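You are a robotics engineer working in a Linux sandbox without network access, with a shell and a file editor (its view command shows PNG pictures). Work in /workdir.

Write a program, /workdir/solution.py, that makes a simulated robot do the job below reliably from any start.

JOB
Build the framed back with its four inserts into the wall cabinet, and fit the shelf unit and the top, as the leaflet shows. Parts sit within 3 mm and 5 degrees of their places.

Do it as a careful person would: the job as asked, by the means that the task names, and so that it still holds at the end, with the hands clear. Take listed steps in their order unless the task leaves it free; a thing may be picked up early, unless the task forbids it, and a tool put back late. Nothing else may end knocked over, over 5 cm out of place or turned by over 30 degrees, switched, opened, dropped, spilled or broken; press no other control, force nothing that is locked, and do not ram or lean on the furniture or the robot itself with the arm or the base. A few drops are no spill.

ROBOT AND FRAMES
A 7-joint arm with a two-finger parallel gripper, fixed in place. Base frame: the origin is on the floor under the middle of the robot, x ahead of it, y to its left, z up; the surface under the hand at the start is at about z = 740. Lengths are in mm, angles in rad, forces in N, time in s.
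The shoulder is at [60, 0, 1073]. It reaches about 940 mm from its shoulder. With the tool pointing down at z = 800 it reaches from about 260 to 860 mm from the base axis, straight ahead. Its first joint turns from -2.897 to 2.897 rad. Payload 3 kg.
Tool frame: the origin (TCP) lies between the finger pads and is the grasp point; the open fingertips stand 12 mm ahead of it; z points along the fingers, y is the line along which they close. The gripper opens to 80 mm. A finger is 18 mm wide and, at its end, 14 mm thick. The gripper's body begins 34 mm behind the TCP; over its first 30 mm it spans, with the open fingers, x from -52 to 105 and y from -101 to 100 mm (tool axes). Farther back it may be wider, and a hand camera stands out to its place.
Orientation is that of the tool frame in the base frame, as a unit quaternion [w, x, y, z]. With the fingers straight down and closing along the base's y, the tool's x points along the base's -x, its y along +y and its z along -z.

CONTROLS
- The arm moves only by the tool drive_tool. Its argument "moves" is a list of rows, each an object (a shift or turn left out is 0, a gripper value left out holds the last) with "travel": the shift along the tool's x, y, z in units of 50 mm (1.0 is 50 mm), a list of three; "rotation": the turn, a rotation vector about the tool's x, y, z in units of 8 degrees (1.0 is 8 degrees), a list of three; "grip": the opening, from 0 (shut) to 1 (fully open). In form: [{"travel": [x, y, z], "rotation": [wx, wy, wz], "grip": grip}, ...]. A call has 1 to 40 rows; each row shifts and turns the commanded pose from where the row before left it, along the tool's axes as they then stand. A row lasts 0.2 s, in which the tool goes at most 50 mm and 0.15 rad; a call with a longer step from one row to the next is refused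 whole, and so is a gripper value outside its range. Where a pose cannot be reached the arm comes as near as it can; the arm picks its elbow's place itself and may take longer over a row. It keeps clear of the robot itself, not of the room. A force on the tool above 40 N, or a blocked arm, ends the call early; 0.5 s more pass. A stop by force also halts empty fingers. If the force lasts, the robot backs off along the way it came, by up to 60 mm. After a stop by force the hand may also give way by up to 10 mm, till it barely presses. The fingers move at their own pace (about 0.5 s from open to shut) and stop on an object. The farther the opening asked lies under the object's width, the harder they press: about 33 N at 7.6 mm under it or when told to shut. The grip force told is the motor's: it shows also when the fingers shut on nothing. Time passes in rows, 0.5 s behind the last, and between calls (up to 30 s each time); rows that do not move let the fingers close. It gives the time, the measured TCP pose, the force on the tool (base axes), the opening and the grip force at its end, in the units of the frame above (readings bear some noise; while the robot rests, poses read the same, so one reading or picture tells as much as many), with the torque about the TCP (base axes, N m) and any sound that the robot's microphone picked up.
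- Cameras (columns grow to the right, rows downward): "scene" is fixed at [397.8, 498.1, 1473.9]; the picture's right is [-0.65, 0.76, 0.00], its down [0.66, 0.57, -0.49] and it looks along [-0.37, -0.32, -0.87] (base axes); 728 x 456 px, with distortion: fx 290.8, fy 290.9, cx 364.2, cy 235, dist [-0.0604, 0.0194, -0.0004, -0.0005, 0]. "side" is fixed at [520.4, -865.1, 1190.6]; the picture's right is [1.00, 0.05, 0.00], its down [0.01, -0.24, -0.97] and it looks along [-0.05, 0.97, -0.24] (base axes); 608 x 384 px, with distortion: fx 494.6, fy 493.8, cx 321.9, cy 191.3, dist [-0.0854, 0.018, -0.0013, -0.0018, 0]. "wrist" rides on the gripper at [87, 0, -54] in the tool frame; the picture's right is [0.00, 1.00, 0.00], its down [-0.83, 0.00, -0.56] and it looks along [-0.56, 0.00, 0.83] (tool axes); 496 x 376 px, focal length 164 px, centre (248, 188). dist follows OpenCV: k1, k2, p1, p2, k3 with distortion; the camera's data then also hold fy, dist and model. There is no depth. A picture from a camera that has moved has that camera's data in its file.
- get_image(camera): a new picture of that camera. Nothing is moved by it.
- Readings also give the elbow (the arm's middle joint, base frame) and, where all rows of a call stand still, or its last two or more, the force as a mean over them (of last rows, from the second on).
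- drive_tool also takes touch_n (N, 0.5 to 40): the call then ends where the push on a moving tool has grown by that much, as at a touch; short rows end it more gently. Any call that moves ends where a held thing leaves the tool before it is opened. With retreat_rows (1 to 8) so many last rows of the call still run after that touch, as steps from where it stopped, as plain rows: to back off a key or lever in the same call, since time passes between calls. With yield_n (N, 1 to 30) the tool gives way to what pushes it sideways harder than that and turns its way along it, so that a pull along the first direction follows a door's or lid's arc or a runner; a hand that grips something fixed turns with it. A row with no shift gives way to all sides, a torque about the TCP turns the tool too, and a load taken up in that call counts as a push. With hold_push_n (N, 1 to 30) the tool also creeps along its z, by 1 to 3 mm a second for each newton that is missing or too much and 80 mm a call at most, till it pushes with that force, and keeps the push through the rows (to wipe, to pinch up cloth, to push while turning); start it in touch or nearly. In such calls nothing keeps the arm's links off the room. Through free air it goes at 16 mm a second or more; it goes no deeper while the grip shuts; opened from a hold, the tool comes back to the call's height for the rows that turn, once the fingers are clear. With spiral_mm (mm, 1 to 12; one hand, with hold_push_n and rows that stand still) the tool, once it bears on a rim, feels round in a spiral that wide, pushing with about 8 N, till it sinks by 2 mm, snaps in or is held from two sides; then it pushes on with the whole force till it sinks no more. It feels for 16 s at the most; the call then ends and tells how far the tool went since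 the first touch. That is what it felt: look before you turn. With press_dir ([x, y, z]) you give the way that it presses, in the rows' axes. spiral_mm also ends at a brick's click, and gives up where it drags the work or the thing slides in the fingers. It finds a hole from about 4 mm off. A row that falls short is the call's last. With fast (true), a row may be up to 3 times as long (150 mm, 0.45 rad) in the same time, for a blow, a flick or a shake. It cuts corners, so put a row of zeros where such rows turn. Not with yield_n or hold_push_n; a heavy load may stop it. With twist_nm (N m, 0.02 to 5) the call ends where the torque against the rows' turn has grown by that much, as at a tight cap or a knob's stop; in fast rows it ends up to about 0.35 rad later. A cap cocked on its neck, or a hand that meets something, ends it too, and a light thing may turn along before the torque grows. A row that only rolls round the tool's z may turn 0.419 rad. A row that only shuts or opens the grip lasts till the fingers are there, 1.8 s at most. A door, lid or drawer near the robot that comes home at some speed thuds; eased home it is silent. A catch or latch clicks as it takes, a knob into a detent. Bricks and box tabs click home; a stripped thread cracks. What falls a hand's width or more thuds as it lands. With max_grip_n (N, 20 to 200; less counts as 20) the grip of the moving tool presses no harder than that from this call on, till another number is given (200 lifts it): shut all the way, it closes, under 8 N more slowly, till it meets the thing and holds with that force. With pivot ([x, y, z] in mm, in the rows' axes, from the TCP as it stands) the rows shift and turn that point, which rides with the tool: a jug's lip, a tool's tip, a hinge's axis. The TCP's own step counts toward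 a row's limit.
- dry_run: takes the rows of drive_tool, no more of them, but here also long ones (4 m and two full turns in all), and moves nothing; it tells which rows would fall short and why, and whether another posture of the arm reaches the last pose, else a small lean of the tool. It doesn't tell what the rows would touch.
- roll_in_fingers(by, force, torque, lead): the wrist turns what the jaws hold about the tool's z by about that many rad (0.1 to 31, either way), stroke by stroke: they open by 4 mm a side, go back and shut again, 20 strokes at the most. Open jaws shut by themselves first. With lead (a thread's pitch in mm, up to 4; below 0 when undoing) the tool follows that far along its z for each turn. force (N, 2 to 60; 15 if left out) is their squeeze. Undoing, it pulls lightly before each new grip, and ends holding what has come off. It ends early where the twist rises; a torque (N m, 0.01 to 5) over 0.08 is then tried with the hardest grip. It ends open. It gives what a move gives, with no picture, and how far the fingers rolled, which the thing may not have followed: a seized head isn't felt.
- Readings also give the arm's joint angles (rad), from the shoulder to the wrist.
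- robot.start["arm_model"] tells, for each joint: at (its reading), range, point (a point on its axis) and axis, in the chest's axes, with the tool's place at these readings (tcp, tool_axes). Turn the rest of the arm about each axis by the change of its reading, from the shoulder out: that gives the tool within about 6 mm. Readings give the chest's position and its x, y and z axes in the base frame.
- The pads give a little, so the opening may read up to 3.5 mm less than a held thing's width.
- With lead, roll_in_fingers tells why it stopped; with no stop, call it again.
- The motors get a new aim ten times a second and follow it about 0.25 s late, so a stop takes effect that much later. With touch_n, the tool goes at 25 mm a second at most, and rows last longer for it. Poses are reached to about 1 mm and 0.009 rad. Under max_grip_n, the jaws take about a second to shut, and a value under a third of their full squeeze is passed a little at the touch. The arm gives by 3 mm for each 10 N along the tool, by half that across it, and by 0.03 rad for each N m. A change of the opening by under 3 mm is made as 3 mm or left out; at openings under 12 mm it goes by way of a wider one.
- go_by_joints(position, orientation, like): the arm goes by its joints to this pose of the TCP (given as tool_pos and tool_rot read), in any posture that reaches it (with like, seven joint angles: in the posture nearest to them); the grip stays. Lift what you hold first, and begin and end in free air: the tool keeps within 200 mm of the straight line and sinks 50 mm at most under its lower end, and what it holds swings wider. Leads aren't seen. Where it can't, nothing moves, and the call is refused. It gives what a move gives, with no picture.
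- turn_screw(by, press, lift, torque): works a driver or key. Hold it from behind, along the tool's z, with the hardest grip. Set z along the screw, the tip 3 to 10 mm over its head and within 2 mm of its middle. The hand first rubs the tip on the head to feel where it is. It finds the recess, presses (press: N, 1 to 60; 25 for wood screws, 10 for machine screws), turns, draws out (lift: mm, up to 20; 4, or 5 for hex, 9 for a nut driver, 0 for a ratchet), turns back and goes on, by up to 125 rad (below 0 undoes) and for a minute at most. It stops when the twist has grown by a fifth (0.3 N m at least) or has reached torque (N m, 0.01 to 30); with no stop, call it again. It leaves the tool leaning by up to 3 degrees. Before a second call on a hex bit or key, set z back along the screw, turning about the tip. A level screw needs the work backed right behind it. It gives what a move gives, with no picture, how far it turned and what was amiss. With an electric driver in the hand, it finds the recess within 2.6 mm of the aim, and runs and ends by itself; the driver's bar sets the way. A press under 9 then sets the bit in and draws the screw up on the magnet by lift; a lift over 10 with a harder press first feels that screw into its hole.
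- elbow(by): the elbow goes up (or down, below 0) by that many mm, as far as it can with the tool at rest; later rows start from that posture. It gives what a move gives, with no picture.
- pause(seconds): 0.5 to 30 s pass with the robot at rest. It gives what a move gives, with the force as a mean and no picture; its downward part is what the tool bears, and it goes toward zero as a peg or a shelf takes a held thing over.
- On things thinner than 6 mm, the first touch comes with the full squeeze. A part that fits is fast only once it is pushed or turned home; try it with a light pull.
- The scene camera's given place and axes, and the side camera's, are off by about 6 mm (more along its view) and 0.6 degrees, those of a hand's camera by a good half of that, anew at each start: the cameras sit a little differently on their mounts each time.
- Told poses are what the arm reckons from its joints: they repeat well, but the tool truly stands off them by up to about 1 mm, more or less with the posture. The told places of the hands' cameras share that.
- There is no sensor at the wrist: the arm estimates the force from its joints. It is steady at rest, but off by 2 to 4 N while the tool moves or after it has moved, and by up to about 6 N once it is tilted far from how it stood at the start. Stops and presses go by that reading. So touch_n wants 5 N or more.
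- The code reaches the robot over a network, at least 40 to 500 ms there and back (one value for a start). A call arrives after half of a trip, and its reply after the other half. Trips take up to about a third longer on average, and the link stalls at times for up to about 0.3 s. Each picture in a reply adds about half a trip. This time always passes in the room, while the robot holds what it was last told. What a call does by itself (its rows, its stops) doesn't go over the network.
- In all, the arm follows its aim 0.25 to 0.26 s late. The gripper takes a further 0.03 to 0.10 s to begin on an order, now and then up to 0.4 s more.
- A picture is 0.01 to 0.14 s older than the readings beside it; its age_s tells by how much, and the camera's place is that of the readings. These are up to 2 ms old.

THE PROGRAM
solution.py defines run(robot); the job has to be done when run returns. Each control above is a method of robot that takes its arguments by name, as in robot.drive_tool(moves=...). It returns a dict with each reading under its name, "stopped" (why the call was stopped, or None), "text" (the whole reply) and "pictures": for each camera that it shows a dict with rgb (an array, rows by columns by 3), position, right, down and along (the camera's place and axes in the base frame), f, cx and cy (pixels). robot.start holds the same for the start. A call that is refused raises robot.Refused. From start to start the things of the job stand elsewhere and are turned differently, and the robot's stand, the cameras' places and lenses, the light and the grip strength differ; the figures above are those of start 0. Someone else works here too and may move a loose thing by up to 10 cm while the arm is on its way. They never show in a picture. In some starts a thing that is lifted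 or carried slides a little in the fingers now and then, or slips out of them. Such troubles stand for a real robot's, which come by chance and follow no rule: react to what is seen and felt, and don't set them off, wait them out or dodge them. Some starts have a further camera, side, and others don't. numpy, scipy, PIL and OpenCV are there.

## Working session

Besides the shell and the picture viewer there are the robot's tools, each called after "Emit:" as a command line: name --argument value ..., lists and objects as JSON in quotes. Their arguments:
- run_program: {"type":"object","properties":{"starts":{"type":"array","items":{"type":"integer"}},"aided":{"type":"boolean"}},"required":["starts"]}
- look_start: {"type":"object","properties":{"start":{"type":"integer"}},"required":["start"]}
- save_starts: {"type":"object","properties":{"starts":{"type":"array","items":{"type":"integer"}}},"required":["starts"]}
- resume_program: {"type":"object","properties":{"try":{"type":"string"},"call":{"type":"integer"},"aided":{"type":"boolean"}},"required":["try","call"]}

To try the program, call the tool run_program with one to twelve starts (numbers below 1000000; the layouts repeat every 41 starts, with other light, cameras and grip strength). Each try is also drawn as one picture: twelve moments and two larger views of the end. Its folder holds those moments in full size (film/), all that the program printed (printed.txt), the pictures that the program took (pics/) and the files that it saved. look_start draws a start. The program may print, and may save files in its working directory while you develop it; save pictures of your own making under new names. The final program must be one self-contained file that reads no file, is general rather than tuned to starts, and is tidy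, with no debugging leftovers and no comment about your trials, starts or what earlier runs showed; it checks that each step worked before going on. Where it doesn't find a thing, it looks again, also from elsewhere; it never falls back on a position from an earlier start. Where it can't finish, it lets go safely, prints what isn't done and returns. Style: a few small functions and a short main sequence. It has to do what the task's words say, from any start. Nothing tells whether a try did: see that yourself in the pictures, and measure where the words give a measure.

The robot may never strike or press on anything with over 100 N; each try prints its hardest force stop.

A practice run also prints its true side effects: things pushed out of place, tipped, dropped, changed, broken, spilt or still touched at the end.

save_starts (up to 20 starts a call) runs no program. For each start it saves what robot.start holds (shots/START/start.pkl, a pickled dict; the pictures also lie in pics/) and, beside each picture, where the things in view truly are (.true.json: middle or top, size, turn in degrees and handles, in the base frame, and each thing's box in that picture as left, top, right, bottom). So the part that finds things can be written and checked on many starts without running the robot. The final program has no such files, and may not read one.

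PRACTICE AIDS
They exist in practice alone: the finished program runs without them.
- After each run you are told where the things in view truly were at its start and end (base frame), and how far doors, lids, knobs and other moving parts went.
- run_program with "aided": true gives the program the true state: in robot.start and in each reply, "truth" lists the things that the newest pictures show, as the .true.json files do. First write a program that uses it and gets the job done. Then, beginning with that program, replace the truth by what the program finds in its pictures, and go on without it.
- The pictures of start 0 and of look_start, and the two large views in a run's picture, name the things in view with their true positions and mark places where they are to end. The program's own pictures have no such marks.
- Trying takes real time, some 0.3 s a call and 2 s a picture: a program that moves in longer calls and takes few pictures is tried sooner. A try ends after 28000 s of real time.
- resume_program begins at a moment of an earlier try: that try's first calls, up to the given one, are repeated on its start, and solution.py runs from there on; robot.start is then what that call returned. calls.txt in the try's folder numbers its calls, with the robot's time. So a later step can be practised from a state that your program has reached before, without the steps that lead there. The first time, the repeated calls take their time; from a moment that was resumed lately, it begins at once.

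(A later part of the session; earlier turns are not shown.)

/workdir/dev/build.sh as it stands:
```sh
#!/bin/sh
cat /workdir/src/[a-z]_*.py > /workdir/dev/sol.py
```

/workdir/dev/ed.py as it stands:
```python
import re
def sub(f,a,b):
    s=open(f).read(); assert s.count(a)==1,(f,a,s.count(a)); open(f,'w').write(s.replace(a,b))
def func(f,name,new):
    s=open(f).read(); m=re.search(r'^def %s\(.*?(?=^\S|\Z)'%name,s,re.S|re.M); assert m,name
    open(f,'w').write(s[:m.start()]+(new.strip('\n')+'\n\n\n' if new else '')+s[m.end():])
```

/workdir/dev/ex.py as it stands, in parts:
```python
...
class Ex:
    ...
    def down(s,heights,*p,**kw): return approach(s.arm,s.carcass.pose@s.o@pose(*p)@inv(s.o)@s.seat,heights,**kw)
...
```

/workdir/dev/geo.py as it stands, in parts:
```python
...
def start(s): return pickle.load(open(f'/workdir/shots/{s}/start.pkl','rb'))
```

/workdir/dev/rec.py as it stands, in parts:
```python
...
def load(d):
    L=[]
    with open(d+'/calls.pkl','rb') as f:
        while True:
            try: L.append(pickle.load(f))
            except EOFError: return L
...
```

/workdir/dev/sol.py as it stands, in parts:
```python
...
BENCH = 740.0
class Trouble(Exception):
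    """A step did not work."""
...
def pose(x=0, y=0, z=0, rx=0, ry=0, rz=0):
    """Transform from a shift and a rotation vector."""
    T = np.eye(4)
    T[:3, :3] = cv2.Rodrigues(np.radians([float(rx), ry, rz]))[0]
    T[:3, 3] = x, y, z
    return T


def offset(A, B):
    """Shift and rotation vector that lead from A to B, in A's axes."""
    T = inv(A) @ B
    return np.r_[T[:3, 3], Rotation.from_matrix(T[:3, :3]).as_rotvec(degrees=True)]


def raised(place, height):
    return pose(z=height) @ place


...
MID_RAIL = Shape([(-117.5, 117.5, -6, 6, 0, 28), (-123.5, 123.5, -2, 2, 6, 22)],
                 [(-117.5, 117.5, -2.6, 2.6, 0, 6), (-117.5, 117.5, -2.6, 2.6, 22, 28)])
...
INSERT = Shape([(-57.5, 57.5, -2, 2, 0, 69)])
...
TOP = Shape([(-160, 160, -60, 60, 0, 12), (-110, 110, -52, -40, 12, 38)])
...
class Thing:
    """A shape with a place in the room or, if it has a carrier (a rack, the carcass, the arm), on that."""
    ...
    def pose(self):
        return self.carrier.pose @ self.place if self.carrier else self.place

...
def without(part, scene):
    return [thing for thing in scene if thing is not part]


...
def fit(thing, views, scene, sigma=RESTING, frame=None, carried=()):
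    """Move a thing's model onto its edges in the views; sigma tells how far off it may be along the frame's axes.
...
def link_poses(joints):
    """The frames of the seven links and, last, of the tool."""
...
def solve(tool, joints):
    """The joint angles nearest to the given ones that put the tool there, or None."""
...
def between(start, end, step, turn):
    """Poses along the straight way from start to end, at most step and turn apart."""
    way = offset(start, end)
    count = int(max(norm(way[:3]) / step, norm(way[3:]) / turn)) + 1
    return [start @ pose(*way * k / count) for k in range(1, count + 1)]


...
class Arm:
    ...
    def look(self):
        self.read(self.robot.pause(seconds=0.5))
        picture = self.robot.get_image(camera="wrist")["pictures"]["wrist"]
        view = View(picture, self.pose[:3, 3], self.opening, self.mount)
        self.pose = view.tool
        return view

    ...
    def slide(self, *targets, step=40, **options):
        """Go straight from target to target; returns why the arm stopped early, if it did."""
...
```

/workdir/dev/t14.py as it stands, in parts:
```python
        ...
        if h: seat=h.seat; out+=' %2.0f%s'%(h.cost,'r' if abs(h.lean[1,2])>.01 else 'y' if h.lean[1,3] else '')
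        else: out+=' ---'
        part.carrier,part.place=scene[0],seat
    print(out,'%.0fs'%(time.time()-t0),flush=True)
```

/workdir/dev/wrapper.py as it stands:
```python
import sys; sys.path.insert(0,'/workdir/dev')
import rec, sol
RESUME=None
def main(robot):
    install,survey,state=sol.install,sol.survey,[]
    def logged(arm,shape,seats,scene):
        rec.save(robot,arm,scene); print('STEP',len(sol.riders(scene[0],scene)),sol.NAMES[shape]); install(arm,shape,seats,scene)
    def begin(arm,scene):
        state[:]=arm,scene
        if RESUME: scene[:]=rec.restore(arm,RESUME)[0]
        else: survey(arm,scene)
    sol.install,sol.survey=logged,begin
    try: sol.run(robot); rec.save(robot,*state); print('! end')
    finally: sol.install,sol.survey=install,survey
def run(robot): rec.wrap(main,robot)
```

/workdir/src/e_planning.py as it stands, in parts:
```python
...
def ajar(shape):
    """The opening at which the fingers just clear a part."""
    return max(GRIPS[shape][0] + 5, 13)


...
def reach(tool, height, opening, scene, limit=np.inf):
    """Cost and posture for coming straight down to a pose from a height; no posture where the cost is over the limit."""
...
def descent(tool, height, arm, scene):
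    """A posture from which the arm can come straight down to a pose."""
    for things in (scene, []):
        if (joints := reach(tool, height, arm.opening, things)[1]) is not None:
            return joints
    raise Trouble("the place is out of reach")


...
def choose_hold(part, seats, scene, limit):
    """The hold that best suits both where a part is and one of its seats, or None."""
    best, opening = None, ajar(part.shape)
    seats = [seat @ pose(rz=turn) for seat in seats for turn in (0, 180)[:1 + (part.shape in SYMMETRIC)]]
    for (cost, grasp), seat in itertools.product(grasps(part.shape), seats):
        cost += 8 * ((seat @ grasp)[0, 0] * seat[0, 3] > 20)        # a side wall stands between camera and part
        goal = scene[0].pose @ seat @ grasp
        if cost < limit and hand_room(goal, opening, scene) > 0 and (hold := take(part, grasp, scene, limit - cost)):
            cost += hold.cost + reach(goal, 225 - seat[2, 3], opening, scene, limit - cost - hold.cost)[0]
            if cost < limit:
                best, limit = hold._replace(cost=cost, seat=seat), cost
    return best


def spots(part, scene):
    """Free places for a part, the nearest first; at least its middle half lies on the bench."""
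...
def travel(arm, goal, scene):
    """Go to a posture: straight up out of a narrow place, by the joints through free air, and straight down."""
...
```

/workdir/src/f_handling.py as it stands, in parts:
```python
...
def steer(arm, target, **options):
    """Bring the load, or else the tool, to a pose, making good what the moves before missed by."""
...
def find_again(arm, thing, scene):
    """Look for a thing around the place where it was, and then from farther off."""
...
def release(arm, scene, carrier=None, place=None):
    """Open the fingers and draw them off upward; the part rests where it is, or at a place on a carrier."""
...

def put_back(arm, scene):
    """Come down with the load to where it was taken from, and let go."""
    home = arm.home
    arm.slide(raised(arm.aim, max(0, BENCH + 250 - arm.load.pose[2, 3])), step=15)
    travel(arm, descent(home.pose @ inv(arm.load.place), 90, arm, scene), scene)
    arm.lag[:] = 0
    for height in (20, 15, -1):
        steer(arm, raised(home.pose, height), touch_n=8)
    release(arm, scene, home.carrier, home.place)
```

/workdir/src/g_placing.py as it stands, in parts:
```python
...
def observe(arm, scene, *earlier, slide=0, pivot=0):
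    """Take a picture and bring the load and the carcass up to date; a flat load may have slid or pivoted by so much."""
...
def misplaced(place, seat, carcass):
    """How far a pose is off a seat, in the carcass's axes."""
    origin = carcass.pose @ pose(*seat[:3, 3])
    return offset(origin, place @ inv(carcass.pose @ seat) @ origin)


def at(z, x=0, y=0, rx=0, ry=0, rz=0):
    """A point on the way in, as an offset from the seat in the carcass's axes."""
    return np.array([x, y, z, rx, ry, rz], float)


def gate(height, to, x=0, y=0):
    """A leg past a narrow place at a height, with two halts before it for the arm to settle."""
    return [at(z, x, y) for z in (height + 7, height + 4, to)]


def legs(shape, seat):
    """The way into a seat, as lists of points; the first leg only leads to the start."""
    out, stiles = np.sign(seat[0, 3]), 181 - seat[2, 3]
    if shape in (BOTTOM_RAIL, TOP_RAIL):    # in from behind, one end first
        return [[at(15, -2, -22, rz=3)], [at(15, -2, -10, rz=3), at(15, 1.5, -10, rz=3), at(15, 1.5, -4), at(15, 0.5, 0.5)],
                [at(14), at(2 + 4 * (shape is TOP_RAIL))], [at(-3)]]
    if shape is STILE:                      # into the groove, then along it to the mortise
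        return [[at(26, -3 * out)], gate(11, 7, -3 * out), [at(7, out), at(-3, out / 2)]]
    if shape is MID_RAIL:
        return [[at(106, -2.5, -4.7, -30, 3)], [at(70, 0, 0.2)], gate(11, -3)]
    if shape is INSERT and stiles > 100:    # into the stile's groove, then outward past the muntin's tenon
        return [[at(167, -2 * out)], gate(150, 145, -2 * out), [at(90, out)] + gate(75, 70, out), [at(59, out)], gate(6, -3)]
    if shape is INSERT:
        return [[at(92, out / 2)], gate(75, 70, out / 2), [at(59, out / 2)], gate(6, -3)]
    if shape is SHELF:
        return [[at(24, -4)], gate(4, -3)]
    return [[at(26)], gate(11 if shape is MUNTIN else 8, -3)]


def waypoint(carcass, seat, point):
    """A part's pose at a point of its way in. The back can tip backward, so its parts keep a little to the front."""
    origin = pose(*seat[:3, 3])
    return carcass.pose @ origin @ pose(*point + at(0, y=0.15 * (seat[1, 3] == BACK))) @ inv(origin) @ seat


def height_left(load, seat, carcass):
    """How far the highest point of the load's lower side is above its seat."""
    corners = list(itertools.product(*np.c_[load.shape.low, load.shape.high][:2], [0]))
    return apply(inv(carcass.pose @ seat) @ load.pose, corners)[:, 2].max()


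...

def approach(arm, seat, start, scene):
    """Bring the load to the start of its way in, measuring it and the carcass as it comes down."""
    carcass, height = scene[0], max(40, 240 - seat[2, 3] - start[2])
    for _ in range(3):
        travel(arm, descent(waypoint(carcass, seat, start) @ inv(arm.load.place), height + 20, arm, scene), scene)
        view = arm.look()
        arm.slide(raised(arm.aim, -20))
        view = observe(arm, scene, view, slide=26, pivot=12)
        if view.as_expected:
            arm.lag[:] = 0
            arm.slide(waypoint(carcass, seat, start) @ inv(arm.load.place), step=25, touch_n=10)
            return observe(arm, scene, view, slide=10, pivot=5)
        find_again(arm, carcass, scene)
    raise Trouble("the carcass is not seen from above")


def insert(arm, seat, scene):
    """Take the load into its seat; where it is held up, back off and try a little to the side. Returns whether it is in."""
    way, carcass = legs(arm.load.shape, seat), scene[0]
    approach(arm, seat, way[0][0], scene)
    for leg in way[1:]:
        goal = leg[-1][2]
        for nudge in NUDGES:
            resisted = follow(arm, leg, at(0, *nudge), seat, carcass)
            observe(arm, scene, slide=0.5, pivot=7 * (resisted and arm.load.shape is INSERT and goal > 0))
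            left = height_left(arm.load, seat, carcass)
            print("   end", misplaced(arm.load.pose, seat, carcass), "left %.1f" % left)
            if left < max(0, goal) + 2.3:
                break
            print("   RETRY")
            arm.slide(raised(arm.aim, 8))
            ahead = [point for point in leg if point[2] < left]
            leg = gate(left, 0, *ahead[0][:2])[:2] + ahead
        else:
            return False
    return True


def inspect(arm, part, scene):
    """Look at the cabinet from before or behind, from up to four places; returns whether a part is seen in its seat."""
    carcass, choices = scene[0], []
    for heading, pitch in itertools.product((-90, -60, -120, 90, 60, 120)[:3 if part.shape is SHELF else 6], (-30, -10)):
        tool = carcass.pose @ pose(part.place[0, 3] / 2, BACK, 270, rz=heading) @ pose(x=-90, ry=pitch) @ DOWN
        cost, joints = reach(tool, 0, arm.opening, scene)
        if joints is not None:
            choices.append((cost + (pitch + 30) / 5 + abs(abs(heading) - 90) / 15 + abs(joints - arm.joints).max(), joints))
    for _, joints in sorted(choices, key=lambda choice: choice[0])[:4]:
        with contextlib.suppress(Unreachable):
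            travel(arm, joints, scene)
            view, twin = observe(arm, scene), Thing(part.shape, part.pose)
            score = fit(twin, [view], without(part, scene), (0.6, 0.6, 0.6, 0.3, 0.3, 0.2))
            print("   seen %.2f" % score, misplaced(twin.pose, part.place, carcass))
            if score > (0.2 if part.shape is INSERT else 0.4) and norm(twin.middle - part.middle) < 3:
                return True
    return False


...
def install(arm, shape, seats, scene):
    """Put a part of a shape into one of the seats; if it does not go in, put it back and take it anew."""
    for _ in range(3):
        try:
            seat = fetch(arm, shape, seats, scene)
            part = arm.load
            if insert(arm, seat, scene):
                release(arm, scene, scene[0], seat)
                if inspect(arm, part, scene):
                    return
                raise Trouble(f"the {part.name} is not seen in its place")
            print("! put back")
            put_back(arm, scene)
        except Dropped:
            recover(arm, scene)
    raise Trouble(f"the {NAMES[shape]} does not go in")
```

View /workdir/tmp/a.png

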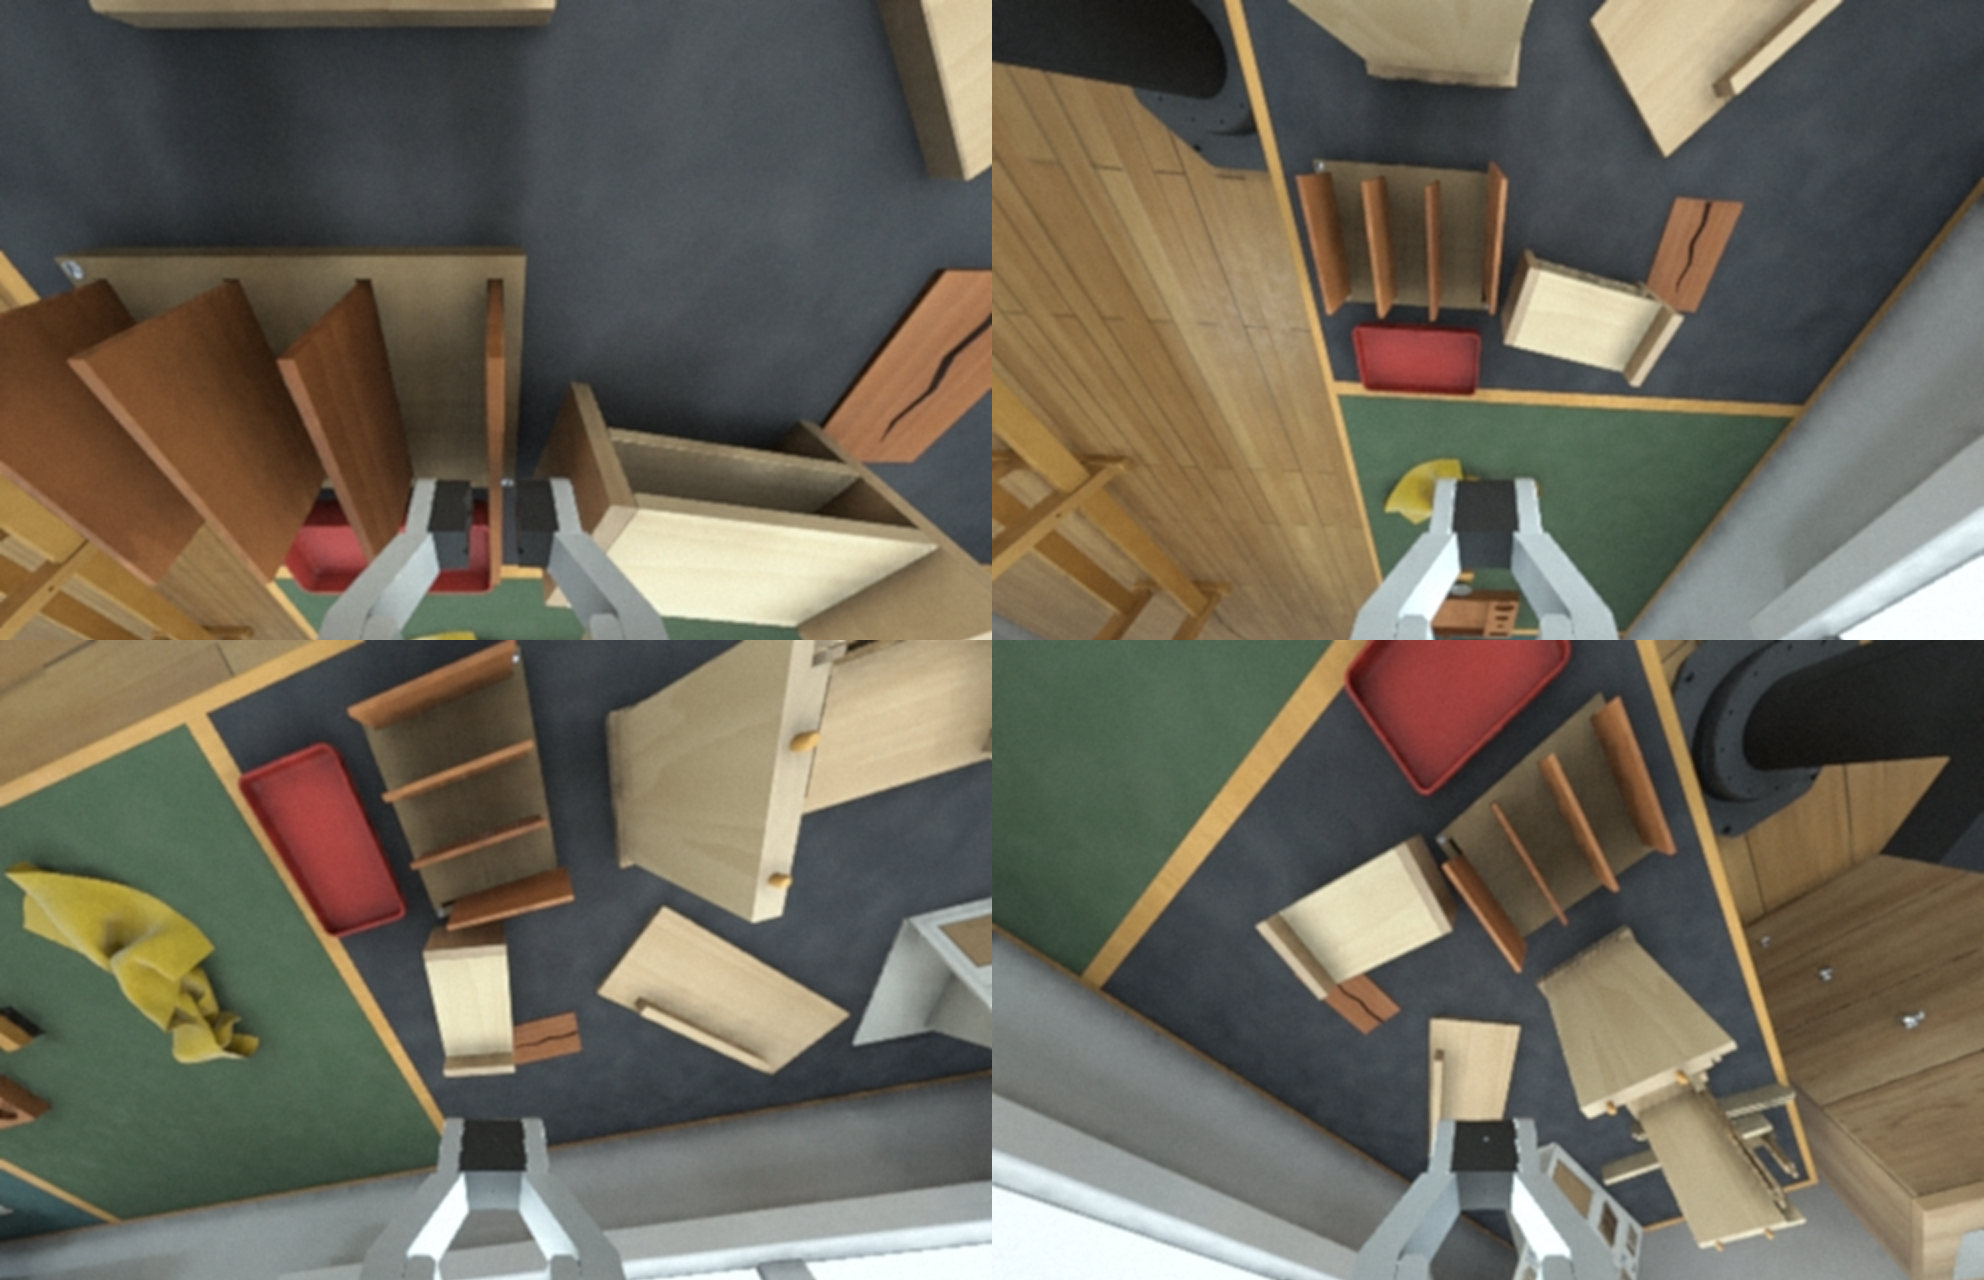

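```bash
cd /workdir && python - <<'E'
import sys; sys.path.insert(0,'dev')
from ed import *
g='src/g_placing.py'
func(g,'lean_in','''
def thread(arm, seat, scene):
    """Work the middle rail between the stiles: one end first, and leaning so that its tenons' corners find the grooves."""
    carcass = scene[0]
    for y in (0, -1.2, 0.8, -2.4):
        for z, x, tilt in ((106, -2.5, 3), (90.3, -2.5, 3), (90.3, 1.3, 3), (84.3, 1.3, 0), (75, 0.3, 0)):
            steer(arm, waypoint(carcass, seat, at(z, x, y - 4.7, -30, tilt)), touch_n=6)
        landed = misplaced(arm.load.pose, seat, carcass)[2]
        for point in (at(-0.3, 0, -3.2, -30), at(-1.5, 0, -2, -30), at(-6.5, 0, 0.6), at(-8.5, 0, 0.2)):
            steer(arm, waypoint(carcass, seat, point + at(landed, 0, y)), touch_n=12)
        observe(arm, scene)
        print("   thread %.1f" % landed, misplaced(arm.load.pose, seat, carcass), "left %.1f" % height_left(arm.load, seat, carcass))
        if height_left(arm.load, seat, carcass) < 76.5:
            return True
        print("   RETRY")
        arm.slide(raised(arm.aim, 25), step=8)
    return False
''')
sub(g,"return [[at(106, -2.5, -4.7, -30, 3)], [at(70, 0, 0.2)], gate(11, -3)]","return [[at(106, -2.5, -4.7, -30, 3)], [at(55)], gate(11, -3)]")
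sub(g,'''    approach(arm, seat, way[0][0], scene)
''','''    approach(arm, seat, way[0][0], scene)
    if arm.load.shape is MID_RAIL and not thread(arm, seat, scene):
        return False
''')
func(g,'approach','''
def approach(arm, seat, start, scene):
    """Bring the load to the start of its way in, measuring it and the carcass as it comes down.

    The top would hide the carcass, so it comes down before it.
    """
    carcass, height = scene[0], max(40, 240 - seat[2, 3] - start[2])
    aside = start + at(0, y=130 * (arm.load.shape is TOP))
    for _ in range(3):
        travel(arm, descent(waypoint(carcass, seat, aside) @ inv(arm.load.place), height + 20, arm, scene), scene)
        view = arm.look()
        arm.slide(raised(arm.aim, -20))
        view = observe(arm, scene, view, slide=26, pivot=12)
        if view.as_expected:
            arm.lag[:] = 0
            arm.slide(*[waypoint(carcass, seat, start + at(z)) @ inv(arm.load.place) for z in (height, 0)], step=25, touch_n=10)
            return observe(arm, scene, view, slide=10, pivot=5)
        find_again(arm, carcass, scene)
    raise Trouble("the carcass is not seen from above")
''')
sub(g,'''            view, twin = observe(arm, scene), Thing(part.shape, part.pose)
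            score = fit(twin, [view], without(part, scene), (0.6, 0.6, 0.6, 0.3, 0.3, 0.2))
            print("   seen %.2f" % score, misplaced(twin.pose, part.place, carcass))
            if score > (0.2 if part.shape is INSERT else 0.4) and norm(twin.middle - part.middle) < 3:
                return True
''','''            view, known = arm.look(), carcass.pose
            fit(carcass, [view], scene, (3, 3, 1, 0.01, 0.01, 0.7))
            twin = Thing(part.shape, part.pose)
            score = fit(twin, [view], without(part, scene), (0.6, 0.6, 0.6, 0.3, 0.3, 0.2))
            print("   seen %.2f" % score, misplaced(twin.pose, part.place, carcass), offset(known, carcass.pose))
            miss, carcass.pose = norm(twin.middle - part.middle), known
            if score > (0.2 if part.shape is INSERT else 0.4) and miss < 3:
                return True
''')
e='src/e_planning.py'
sub(e,'''            cost += hold.cost + reach(''','''            cost += 6 * bool(hold.lean[1, 2])                       # the part swings round as it leaves the bench
            cost += hold.cost + reach(''')
f='src/f_handling.py'
func(f,'put_back','''
def put_back(arm, scene):
    """Come down with the load to where it was taken from, or near there, and let go."""
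    arm.slide(raised(arm.aim, max(0, BENCH + 250 - arm.load.pose[2, 3])), step=15)
    for home in itertools.chain([arm.home], () if arm.home.carrier else spots(arm.home, scene)):
        if (joints := reach(home.pose @ inv(arm.load.place), 90, arm.opening, scene)[1]) is not None:
            travel(arm, joints, scene)
            arm.lag[:] = 0
            for height in (20, 15, -1):
                steer(arm, raised(home.pose, height), touch_n=8)
            return release(arm, scene, home.carrier, home.place)
    raise Trouble(f"there is no place to put the {arm.load.name} down")
''')
t='dev/t14.py'
sub(t,"        else: out+=' ---'\n","""        else: out+=' ---'
        if h and sh in (MID_RAIL,TOP):
            st0=legs(sh,seat)[0][0]; T=waypoint(scene[0],seat,st0+at(0,y=130*(sh is TOP)))@h.grasp; c,q=reach(T,60,ajar(sh),o); out+='(%.0f'%c
            for W in ([waypoint(scene[0],seat,p)@h.grasp for p in (st0,at(80 if sh is MID_RAIL else 0),at(0))] if q is not None else []):
                for W2 in between(T,W,10,4):
                    if q is not None: q=solve(W2,q)
                T=W
            out+=')' if q is not None else '!!)'
""")
E
dev/build.sh && cp dev/wrapper.py solution.py && cd dev && (python t14.py 0 1 2 3 4 5 6 7 8 9 10 11 12 13 14 15 16 17 18 > ../tmp/o1.txt & python t14.py 20 21 22 23 24 25 26 29 30 31 32 34 35 36 37 38 39 > ../tmp/o2.txt; wait; cat ../tmp/o1.txt ../tmp/o2.txt)
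```

```text
 0: 10  4  3 |  2  9  6  5(0)  0  0  3  2  3  1(0) 11s
 1:  4  6  3 |  2  7  6  3(0)  0  0  3  1  7y  1(0) 11s
 2:  3  4  3 [mlD0,0,25] |  2 10  4  6(0)  5  0  1  0  4  2(0) 23s
 3: 10  4  3 |  2  7 10  5(0)  0  0  3  1  3  2(0) 11s
 4: [blC-35,-35,0r]  5  9  3 [mlD-35,0,-25] [tpD0,0,-25r] |  2  4  1  7(0) 12r  0  0  0  4  8(1!!) 41s
 5: [blD-70,0,0]  8  9  3 [mlD-35,0,0] |  2  1  1  7(0)  2  0  2  1  3  1(0) 27s
 6: [blD-35,0,0]  9  5  4 |  2  3  4  6(2)  0  0  2  0  3  7(0) 16s
 7: [blD-35,0,0]  8  5  3 [mlD-35,0,0] |  2  1  1  7(0)  0  0  3  2  3  4(0) 20s
 8: [blD-35,0,0]  9  5  3 |  2  4  6  4(0)  0  0  3  1  3  2(0) 18s
 9:  3  6  3 |  2  3  2 15y(0)  0  0  0  0  3  9(0) 11s
10: [blD70,0,0]  7  6  3 |  2  3  3  8(0)  2  0  1  0  3  1(0) 15s
11:  7  5  3 |  2  3  5 14(0)  0  0  3  3  3  1(0) 10s
12: 10  6  3 |  2  3  4 12(0)  0  0  1  0  3  1(0) 9s
13:  9  5  3 [mlD0,-35,0] [tpD-35,35,0] |  2  5  5  7y(0)  1  0  1  0  4 11(0) 24s
14: 11  9  7 |  2  5  6  9y(0)  0  0  1  1  4  6(0) 12s
15: [blD35,0,0] 10  4  3 [mlD35,0,0] [tpD0,35,0] |  2  3  4  8y(0)  0  0  1  0  3  3(0) 26s
16:  3  9  3 |  2  4  4  6(0)  0  0  0  0  3  1(0) 7s
17:  8  4  3 |  2  3  4  7(0)  0  0  1  0  3  2(0) 9s
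18:  5  5  3 |  2  4  6  3(0)  0  0  1  0  4  5(0) 10s
20:  3  4  3 [mlD35,0,0] |  2 11  2  4(0)  0  0  3  0  3  6(0) 13s
21: [blD35,0,0]  9  5  3 |  2  5  4  6(0)  1  0  2  0  3  3(0) 14s
22:  5  5  3 [mlD-35,0,0] |  2  3  4  7(0)  0  0  1  0  3  5y(0) 13s
23: [blD0,35,0r]  5  4  3 [mlD35,0,0] [tpD0,35,0] |  2  3  2  6(0)  0  0  1  0  3  3(0) 22s
24: [blD70,0,0]  8 12  3 |  2  5  3  5(0)  0  0  2  0  3  1(1) 21s
25:  5  4  3 |  2  3  7  3(0)  0  0  3  2  3  2(0) 9s
26: 11  4  3 [mlD35,0,0] |  2  8 14  6(0)  0  0  3  1  3  2(0) 14s
29: 13  4  3 [stD35,0,0r] |  2  1  1  3(0)  0  0  1  0  4 13r(0) 13s
30: [blD-70,0,0]  7  4  3 [stC0,0,90r] [tpD0,35,25] |  2  3  4  8(0)  0  0  0  0  3  8(0) 76s
31: 12  5  3 |  2  1  1  6(0)  0  0  2  2  6y 12(0) 17s
32:  4  6  4 [tpD0,35,0] |  2  2  2  3(0)  0  0  0  2  5  2(0) 10s
34:  7  4  3 |  2  4  4  3(0)  0  0  1  0  3  2(0) 6s
35:  6  5  3 [stC-110,-35,0r] |  2  4  5  3(0) 11  0  3  1  4 --- 43s
36: [blD-35,0,0]  8  5  3 |  2  3  2  3(0)  0  0  0  0 12 14(0) 25s
37: ---  3 --- [mlD-70,0,0] |  3  1  4  5(0)  0  0  4 15 11  1(0) 40s
38:  6  4  3 [tpD0,35,0] |  2  7  8  3(0)  0  0  1  0  3  8y(0) 13s
39: [blD-70,0,0]  7  4  3 [mlD35,-35,0] |  2  3  3  7(0)  1  0  1  0  4  2(0) 23s
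```

```bash
cd /workdir && python - <<'E'
import sys; sys.path.insert(0,'dev')
from ed import *
g='src/g_placing.py'
sub(g,'''    aside = start + at(0, y=130 * (arm.load.shape is TOP))
    for _ in range(3):
        travel(arm, descent(waypoint(carcass, seat, aside) @ inv(arm.load.place), height + 20, arm, scene), scene)
''','''    for _ in range(3):
        joints = descent(waypoint(carcass, seat, start) @ inv(arm.load.place), height + 20, arm, scene)
        aside = solve(pose(*130 * carcass.pose[:3, 1]) @ link_poses(joints)[-1], joints)
        travel(arm, aside if arm.load.shape is TOP and aside is not None else joints, scene)
''')
E
dev/build.sh
```

```text
(no output)
```

Emit:
run_program --starts '[91,54,72,77,55,52,70,64,110,115,194,65]'

```text
start 91: the program ran to its end; ended at 1039 s after 544 calls; force stops 0; side effects: none; picture: runs/028_start91/film.png
truly, at the start (base frame, mm): 
truly, at the end (base frame, mm): wall cabinet carcass middle [384.0, 360.0, 847.0], turned -38.0 degrees; long rail middle [355.0, 324.0, 762.0], turned -38.0 degrees; long rail middle [355.0, 324.0, 936.0], turned -39.0 degrees; tenoned rail middle [355.0, 324.0, 849.0], turned -38.0 degrees; long stile middle [252.0, 406.0, 849.0], turned 142.0 degrees; short muntin middle [355.0, 324.0, 892.0], turned -38.0 degrees; long stile middle [459.0, 241.0, 849.0], turned -40.0 degrees; short muntin middle [355.0, 324.0, 806.0], turned -38.0 degrees; cherry insert middle [304.0, 364.0, 805.0], turned -39.0 degrees; cherry insert middle [406.0, 283.0, 805.0], turned 142.0 degrees; cherry insert middle [304.0, 364.0, 891.0], turned -39.0 degrees; cherry insert middle [406.0, 284.0, 891.0], turned 142.0 degrees; shelf unit middle [440.0, 323.0, 798.0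], turned -39.0 degrees; cabinet top board middle [384.0, 359.0, 964.0], turned -39.0 degrees; split insert middle [742.0, 358.0, 742.0], turned -45.0 degrees
! end
real 1389 s, waiting 1152 s, 544 calls

start 54: the program ran to its end; ended at 229 s after 138 calls; force stops 0; side effects: none; picture: runs/028_start54/film.png
truly, at the start (base frame, mm): 
truly, at the end (base frame, mm): 
! dropped stile at [331.2  616.21 918.71] home [332.12 616.32 828.63]
Not done, as the stile is not found. Still to fit: stile, muntin, insert, insert, middle rail, shelf unit, muntin, insert, insert, top rail, top.
! end
real 379 s, waiting 211 s, 138 calls

start 72: the program ran to its end; ended at 966 s after 557 calls; force stops 0; side effects: none; picture: runs/028_start72/film.png
truly, at the start (base frame, mm): wall cabinet carcass middle [384.0, 394.0, 847.0], turned -41.0 degrees; long rail middle [294.0, 584.0, 755.0], turned 41.0 degrees; long rail middle [206.0, 638.0, 755.0], turned 49.0 degrees; tenoned rail middle [234.0, 593.0, 754.0], turned 49.0 degrees; long stile middle [154.0, 652.0, 828.0], turned 135.0 degrees; short muntin middle [78.0, 576.0, 785.0], turned -45.0 degrees; long stile middle [192.0, 690.0, 828.0], turned -45.0 degrees; short muntin middle [116.0, 614.0, 785.0], turned -45.0 degrees; cherry insert middle [624.0, 239.0, 777.0], turned -45.0 degrees; cherry insert middle [588.0, 204.0, 777.0], turned -45.0 degrees; cherry insert middle [553.0, 168.0, 777.0], turned -45.0 degrees; cherry insert middle [518.0, 133.0, 777.0], turned -45.0 degrees; shelf unit middle [695.0, 303.0, 788.0], turned 98.0 degrees; cabinet top board middle [528.0, 513.0, 759.0], turned -45.0 degrees
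truly, at the end (base frame, mm): wall cabinet carcass middle [386.0, 391.0, 847.0], turned -40.0 degrees; long rail middle [356.0, 356.0, 762.0], turned -40.0 degrees; long rail middle [356.0, 356.0, 936.0], turned -40.0 degrees; tenoned rail middle [356.0, 356.0, 849.0], turned 140.0 degrees; long stile middle [255.0, 441.0, 849.0], turned 142.0 degrees; short muntin middle [356.0, 356.0, 892.0], turned -40.0 degrees; long stile middle [457.0, 271.0, 849.0], turned -41.0 degrees; short muntin middle [356.0, 356.0, 806.0], turned -40.0 degrees; cherry insert middle [306.0, 398.0, 891.0], turned -40.0 degrees; cherry insert middle [406.0, 314.0, 891.0], turned 140.0 degrees; cherry insert middle [306.0, 399.0, 805.0], turned -40.0 degrees; cherry insert middle [406.0, 314.0, 805.0], turned -40.0 degrees; shelf unit middle [441.0, 352.0, 798.0], turned -40.0 degrees; cabinet top board middle [385.0, 391.0, 964.0], turned -40.0 degrees
! end
real 1382 s, waiting 1131 s, 557 calls

start 77: the program ran to its end; ended at 1170 s after 711 calls; force stops 0; side effects: none; picture: runs/028_start77/film.png
truly, at the start (base frame, mm): 
truly, at the end (base frame, mm): 
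! put back
! found again top [-3.65 22.55  0.1  -0.09  0.15  8.54]
! put back
! put back
Not done, as the middle rail does not go in. Still to fit: middle rail, shelf unit, muntin, insert, insert, top rail, top.
! end
real 1939 s, waiting 1714 s, 711 calls

start 55: the program ran to its end; ended at 885 s after 544 calls; force stops 0; side effects: none; picture: runs/028_start55/film.png
truly, at the start (base frame, mm): wall cabinet carcass middle [375.0, 443.0, 847.0], turned 110.0 degrees; long rail middle [252.0, 633.0, 755.0], turned 44.0 degrees; long rail middle [205.0, 701.0, 755.0], turned 49.0 degrees; tenoned rail middle [192.0, 628.0, 754.0], turned -135.0 degrees; long stile middle [154.0, 723.0, 828.0], turned 135.0 degrees; short muntin middle [78.0, 646.0, 785.0], turned -45.0 degrees; long stile middle [192.0, 761.0, 828.0], turned -45.0 degrees; short muntin middle [116.0, 684.0, 785.0], turned -45.0 degrees; cherry insert middle [624.0, 310.0, 777.0], turned -45.0 degrees; cherry insert middle [588.0, 274.0, 777.0], turned -45.0 degrees; cherry insert middle [553.0, 239.0, 777.0], turned -45.0 degrees; cherry insert middle [518.0, 204.0, 777.0], turned -45.0 degrees; shelf unit middle [750.0, 328.0, 788.0], turned 47.0 degrees; cabinet top board middle [539.0, 568.0, 759.0], turned -45.0 degrees
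truly, at the end (base frame, mm): wall cabinet carcass middle [372.0, 452.0, 847.0], turned 111.0 degrees; long rail middle [415.0, 468.0, 762.0], turned -69.0 degrees; long rail middle [415.0, 469.0, 936.0], turned -69.0 degrees; tenoned rail middle [415.0, 468.0, 849.0], turned 111.0 degrees; long stile middle [463.0, 345.0, 849.0], turned -68.0 degrees; short muntin middle [415.0, 468.0, 892.0], turned -69.0 degrees; long stile middle [367.0, 592.0, 849.0], turned 111.0 degrees; short muntin middle [415.0, 469.0, 806.0], turned -69.0 degrees; cherry insert middle [391.0, 529.0, 805.0], turned 111.0 degrees; cherry insert middle [438.0, 407.0, 805.0], turned -69.0 degrees; cherry insert middle [392.0, 529.0, 891.0], turned -69.0 degrees; cherry insert middle [439.0, 407.0, 891.0], turned 111.0 degrees; shelf unit middle [342.0, 513.0, 798.0], turned 111.0 degrees; cabinet top board middle [372.0, 452.0, 964.0], turned 111.0 degrees; split insert middle [778.0, 464.0, 742.0], turned -45.0 degrees
! end
real 1238 s, waiting 1017 s, 544 calls

start 52: the program ran to its end; ended at 554 s after 292 calls; force stops 0; side effects: none; picture: runs/028_start52/film.png
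truly, at the start (base frame, mm): wall cabinet carcass middle [354.0, 329.0, 847.0], turned 128.0 degrees; long rail middle [286.0, 578.0, 755.0], turned 42.0 degrees; long rail middle [220.0, 609.0, 755.0], turned 46.0 degrees; tenoned rail middle [253.0, 600.0, 754.0], turned 45.0 degrees; long stile middle [154.0, 652.0, 828.0], turned 135.0 degrees; short muntin middle [78.0, 576.0, 785.0], turned -45.0 degrees; long stile middle [192.0, 690.0, 828.0], turned -45.0 degrees; short muntin middle [116.0, 614.0, 785.0], turned -45.0 degrees; cherry insert middle [624.0, 239.0, 777.0], turned -45.0 degrees; cherry insert middle [588.0, 204.0, 777.0], turned -45.0 degrees; cherry insert middle [553.0, 168.0, 777.0], turned -45.0 degrees; cherry insert middle [518.0, 133.0, 777.0], turned -45.0 degrees; shelf unit middle [796.0, 311.0, 788.0], turned -26.0 degrees; cabinet top board middle [594.0, 480.0, 759.0], turned -116.0 degrees
truly, at the end (base frame, mm): wall cabinet carcass middle [346.0, 328.0, 847.0], turned 127.0 degrees; long rail middle [383.0, 356.0, 762.0], turned -54.0 degrees; long rail middle [220.0, 609.0, 755.0], turned 46.0 degrees; tenoned rail middle [253.0, 600.0, 754.0], turned 45.0 degrees; long stile middle [304.0, 462.0, 849.0], turned 126.0 degrees; short muntin middle [78.0, 576.0, 785.0], turned -45.0 degrees; long stile middle [461.0, 250.0, 849.0], turned -52.0 degrees; short muntin middle [383.0, 356.0, 806.0], turned 126.0 degrees; cherry insert middle [421.0, 303.0, 805.0], turned 126.0 degrees; cherry insert middle [344.0, 408.0, 805.0], turned 127.0 degrees; cherry insert middle [553.0, 168.0, 777.0], turned -45.0 degrees; cherry insert middle [518.0, 133.0, 777.0], turned -45.0 degrees; shelf unit middle [796.0, 311.0, 788.0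], turned -26.0 degrees; cabinet top board middle [594.0, 480.0, 759.0], turned -116.0 degrees
Not done, as the middle rail cannot be picked up. Still to fit: middle rail, shelf unit, muntin, insert, insert, top rail, top.
! end
real 776 s, waiting 545 s, 292 calls

start 70: the program ran to its end; ended at 949 s after 568 calls; force stops 0; side effects: none; picture: runs/028_start70/film.png
truly, at the start (base frame, mm): 
truly, at the end (base frame, mm): wall cabinet carcass middle [502.0, 407.0, 847.0], turned -41.0 degrees; long rail middle [472.0, 372.0, 762.0], turned 139.0 degrees; long rail middle [472.0, 373.0, 936.0], turned -41.0 degrees; tenoned rail middle [472.0, 373.0, 849.0], turned 139.0 degrees; long stile middle [373.0, 459.0, 849.0], turned 139.0 degrees; short muntin middle [472.0, 373.0, 892.0], turned -41.0 degrees; long stile middle [572.0, 285.0, 849.0], turned -42.0 degrees; short muntin middle [472.0, 372.0, 806.0], turned -41.0 degrees; cherry insert middle [423.0, 416.0, 891.0], turned -41.0 degrees; cherry insert middle [423.0, 415.0, 805.0], turned 139.0 degrees; cherry insert middle [521.0, 330.0, 805.0], turned -41.0 degrees; cherry insert middle [520.0, 330.0, 891.0], turned 139.0 degrees; shelf unit middle [557.0, 368.0, 798.0], turned -41.0 degrees; cabinet top board middle [502.0, 407.0, 964.0], turned -41.0 degrees
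! end
real 1327 s, waiting 1091 s, 568 calls

start 64: the program ran to its end; ended at 507 s after 301 calls; force stops 0; side effects: none; picture: runs/028_start64/film.png
truly, at the start (base frame, mm): 
truly, at the end (base frame, mm): 
! dropped insert at [588.26 132.42 866.53] home [587.97 133.02 776.93]
Not done, as the insert is not found. Still to fit: insert, middle rail, shelf unit, muntin, insert, insert, top rail, top.
! end
real 683 s, waiting 444 s, 301 calls

start 110: the program ran to its end; ended at 861 s after 543 calls; force stops 0; side effects: none; picture: runs/028_start110/film.png
truly, at the start (base frame, mm): wall cabinet carcass middle [408.0, 393.0, 847.0], turned -47.0 degrees; long rail middle [288.0, 583.0, 755.0], turned 42.0 degrees; long rail middle [211.0, 635.0, 755.0], turned 49.0 degrees; tenoned rail middle [248.0, 603.0, 754.0], turned 44.0 degrees; long stile middle [154.0, 652.0, 828.0], turned 135.0 degrees; short muntin middle [78.0, 576.0, 785.0], turned -45.0 degrees; long stile middle [192.0, 690.0, 828.0], turned -45.0 degrees; short muntin middle [116.0, 614.0, 785.0], turned -45.0 degrees; cherry insert middle [624.0, 239.0, 777.0], turned -45.0 degrees; cherry insert middle [588.0, 204.0, 777.0], turned -45.0 degrees; cherry insert middle [553.0, 168.0, 777.0], turned -45.0 degrees; cherry insert middle [518.0, 133.0, 777.0], turned -45.0 degrees; shelf unit middle [700.0, 292.0, 788.0], turned -47.0 degrees; cabinet top board middle [630.0, 538.0, 759.0], turned -143.0 degrees
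truly, at the end (base frame, mm): wall cabinet carcass middle [411.0, 392.0, 847.0], turned -46.0 degrees; long rail middle [377.0, 360.0, 762.0], turned -46.0 degrees; long rail middle [378.0, 360.0, 936.0], turned 134.0 degrees; tenoned rail middle [378.0, 360.0, 849.0], turned 134.0 degrees; long stile middle [286.0, 456.0, 849.0], turned 134.0 degrees; short muntin middle [377.0, 360.0, 892.0], turned -46.0 degrees; long stile middle [469.0, 264.0, 849.0], turned -47.0 degrees; short muntin middle [378.0, 360.0, 806.0], turned -47.0 degrees; cherry insert middle [333.0, 407.0, 805.0], turned -46.0 degrees; cherry insert middle [422.0, 313.0, 805.0], turned 134.0 degrees; cherry insert middle [332.0, 408.0, 891.0], turned -46.0 degrees; cherry insert middle [422.0, 314.0, 891.0], turned 134.0 degrees; shelf unit middle [461.0, 348.0, 798.0], turned -46.0 degrees; cabinet top board middle [411.0, 392.0, 964.0], turned -46.0 degrees; split insert middle [778.0, 393.0, 742.0], turned -45.0 degrees
! end
real 1221 s, waiting 975 s, 543 calls

start 115: the program ran to its end; ended at 858 s after 556 calls; force stops 0; side effects: none; picture: runs/028_start115/film.png
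truly, at the start (base frame, mm): 
truly, at the end (base frame, mm): wall cabinet carcass middle [406.0, 350.0, 847.0], turned 109.0 degrees; long rail middle [449.0, 365.0, 762.0], turned 109.0 degrees; long rail middle [449.0, 365.0, 936.0], turned -71.0 degrees; tenoned rail middle [449.0, 365.0, 849.0], turned -71.0 degrees; long stile middle [492.0, 240.0, 849.0], turned -69.0 degrees; short muntin middle [449.0, 365.0, 892.0], turned -71.0 degrees; long stile middle [406.0, 490.0, 849.0], turned 108.0 degrees; short muntin middle [449.0, 365.0, 806.0], turned 109.0 degrees; cherry insert middle [428.0, 427.0, 805.0], turned -71.0 degrees; cherry insert middle [470.0, 303.0, 805.0], turned 109.0 degrees; cherry insert middle [428.0, 427.0, 891.0], turned -71.0 degrees; cherry insert middle [470.0, 303.0, 891.0], turned 109.0 degrees; shelf unit middle [379.0, 412.0, 798.0], turned 109.0 degrees; cabinet top board middle [406.0, 350.0, 964.0], turned 109.0 degrees; split insert middle [813.0, 358.0, 742.0], turned -45.0 degrees
! end
real 1223 s, waiting 983 s, 556 calls

start 194: the program ran to its end; ended at 277 s after 113 calls; force stops 0; side effects: none; picture: runs/028_start194/film.png
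truly, at the start (base frame, mm): wall cabinet carcass middle [517.0, 371.0, 847.0], turned 138.0 degrees; long rail middle [401.0, 522.0, 755.0], turned 44.0 degrees; long rail middle [321.0, 576.0, 755.0], turned 48.0 degrees; tenoned rail middle [374.0, 565.0, 754.0], turned 43.0 degrees; long stile middle [260.0, 617.0, 828.0], turned 135.0 degrees; short muntin middle [184.0, 540.0, 785.0], turned -45.0 degrees; long stile middle [298.0, 655.0, 828.0], turned -45.0 degrees; short muntin middle [222.0, 578.0, 785.0], turned -45.0 degrees; cherry insert middle [730.0, 204.0, 777.0], turned -45.0 degrees; cherry insert middle [694.0, 168.0, 777.0], turned -45.0 degrees; cherry insert middle [659.0, 133.0, 777.0], turned -45.0 degrees; cherry insert middle [624.0, 98.0, 777.0], turned -45.0 degrees; shelf unit middle [816.0, 250.0, 788.0], turned -139.0 degrees; cabinet top board middle [653.0, 471.0, 759.0], turned -41.0 degrees
truly, at the end (base frame, mm): wall cabinet carcass middle [517.0, 372.0, 847.0], turned 138.0 degrees; long rail middle [476.0, 426.0, 760.0], turned -114.0 degrees; long rail middle [367.0, 387.0, 772.0], turned 136.0 degrees; tenoned rail middle [374.0, 565.0, 754.0], turned 43.0 degrees; long stile middle [260.0, 617.0, 828.0], turned 135.0 degrees; short muntin middle [184.0, 540.0, 785.0], turned -45.0 degrees; long stile middle [298.0, 655.0, 828.0], turned -45.0 degrees; short muntin middle [222.0, 578.0, 785.0], turned -45.0 degrees; cherry insert middle [730.0, 204.0, 777.0], turned -45.0 degrees; cherry insert middle [694.0, 168.0, 777.0], turned -45.0 degrees; cherry insert middle [659.0, 133.0, 777.0], turned -45.0 degrees; cherry insert middle [624.0, 98.0, 777.0], turned -45.0 degrees; shelf unit middle [816.0, 250.0, 788.0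], turned -139.0 degrees; cabinet top board middle [653.0, 471.0, 759.0], turned -41.0 degrees
! dropped bottom rail at [ 465.96  361.37 1125.04] home [349.64 474.22 755.16]
! found again bottom rail [50.27 93.57 -0.17  0.01  0.13  4.17]
Not done, as the bottom rail is not found. Still to fit: bottom rail, stile, stile, muntin, insert, insert, middle rail, shelf unit, muntin, insert, insert, top rail, top.
! end
real 549 s, waiting 170 s, 113 calls

start 65: the program ran to its end; ended at 826 s after 553 calls; force stops 0; side effects: none; picture: runs/028_start65/film.png
truly, at the start (base frame, mm): 
truly, at the end (base frame, mm): wall cabinet carcass middle [301.0, 427.0, 847.0], turned 130.0 degrees; long rail middle [336.0, 457.0, 762.0], turned -50.0 degrees; long rail middle [336.0, 457.0, 936.0], turned -50.0 degrees; tenoned rail middle [336.0, 457.0, 849.0], turned -50.0 degrees; long stile middle [422.0, 356.0, 849.0], turned -48.0 degrees; short muntin middle [337.0, 457.0, 892.0], turned -50.0 degrees; long stile middle [251.0, 558.0, 849.0], turned 131.0 degrees; short muntin middle [336.0, 457.0, 806.0], turned 130.0 degrees; cherry insert middle [379.0, 407.0, 805.0], turned -50.0 degrees; cherry insert middle [294.0, 507.0, 805.0], turned -50.0 degrees; cherry insert middle [379.0, 407.0, 891.0], turned 130.0 degrees; cherry insert middle [295.0, 507.0, 891.0], turned -50.0 degrees; shelf unit middle [254.0, 475.0, 798.0], turned 130.0 degrees; cabinet top board middle [301.0, 427.0, 964.0], turned 130.0 degrees
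! end
real 1162 s, waiting 891 s, 553 calls
```

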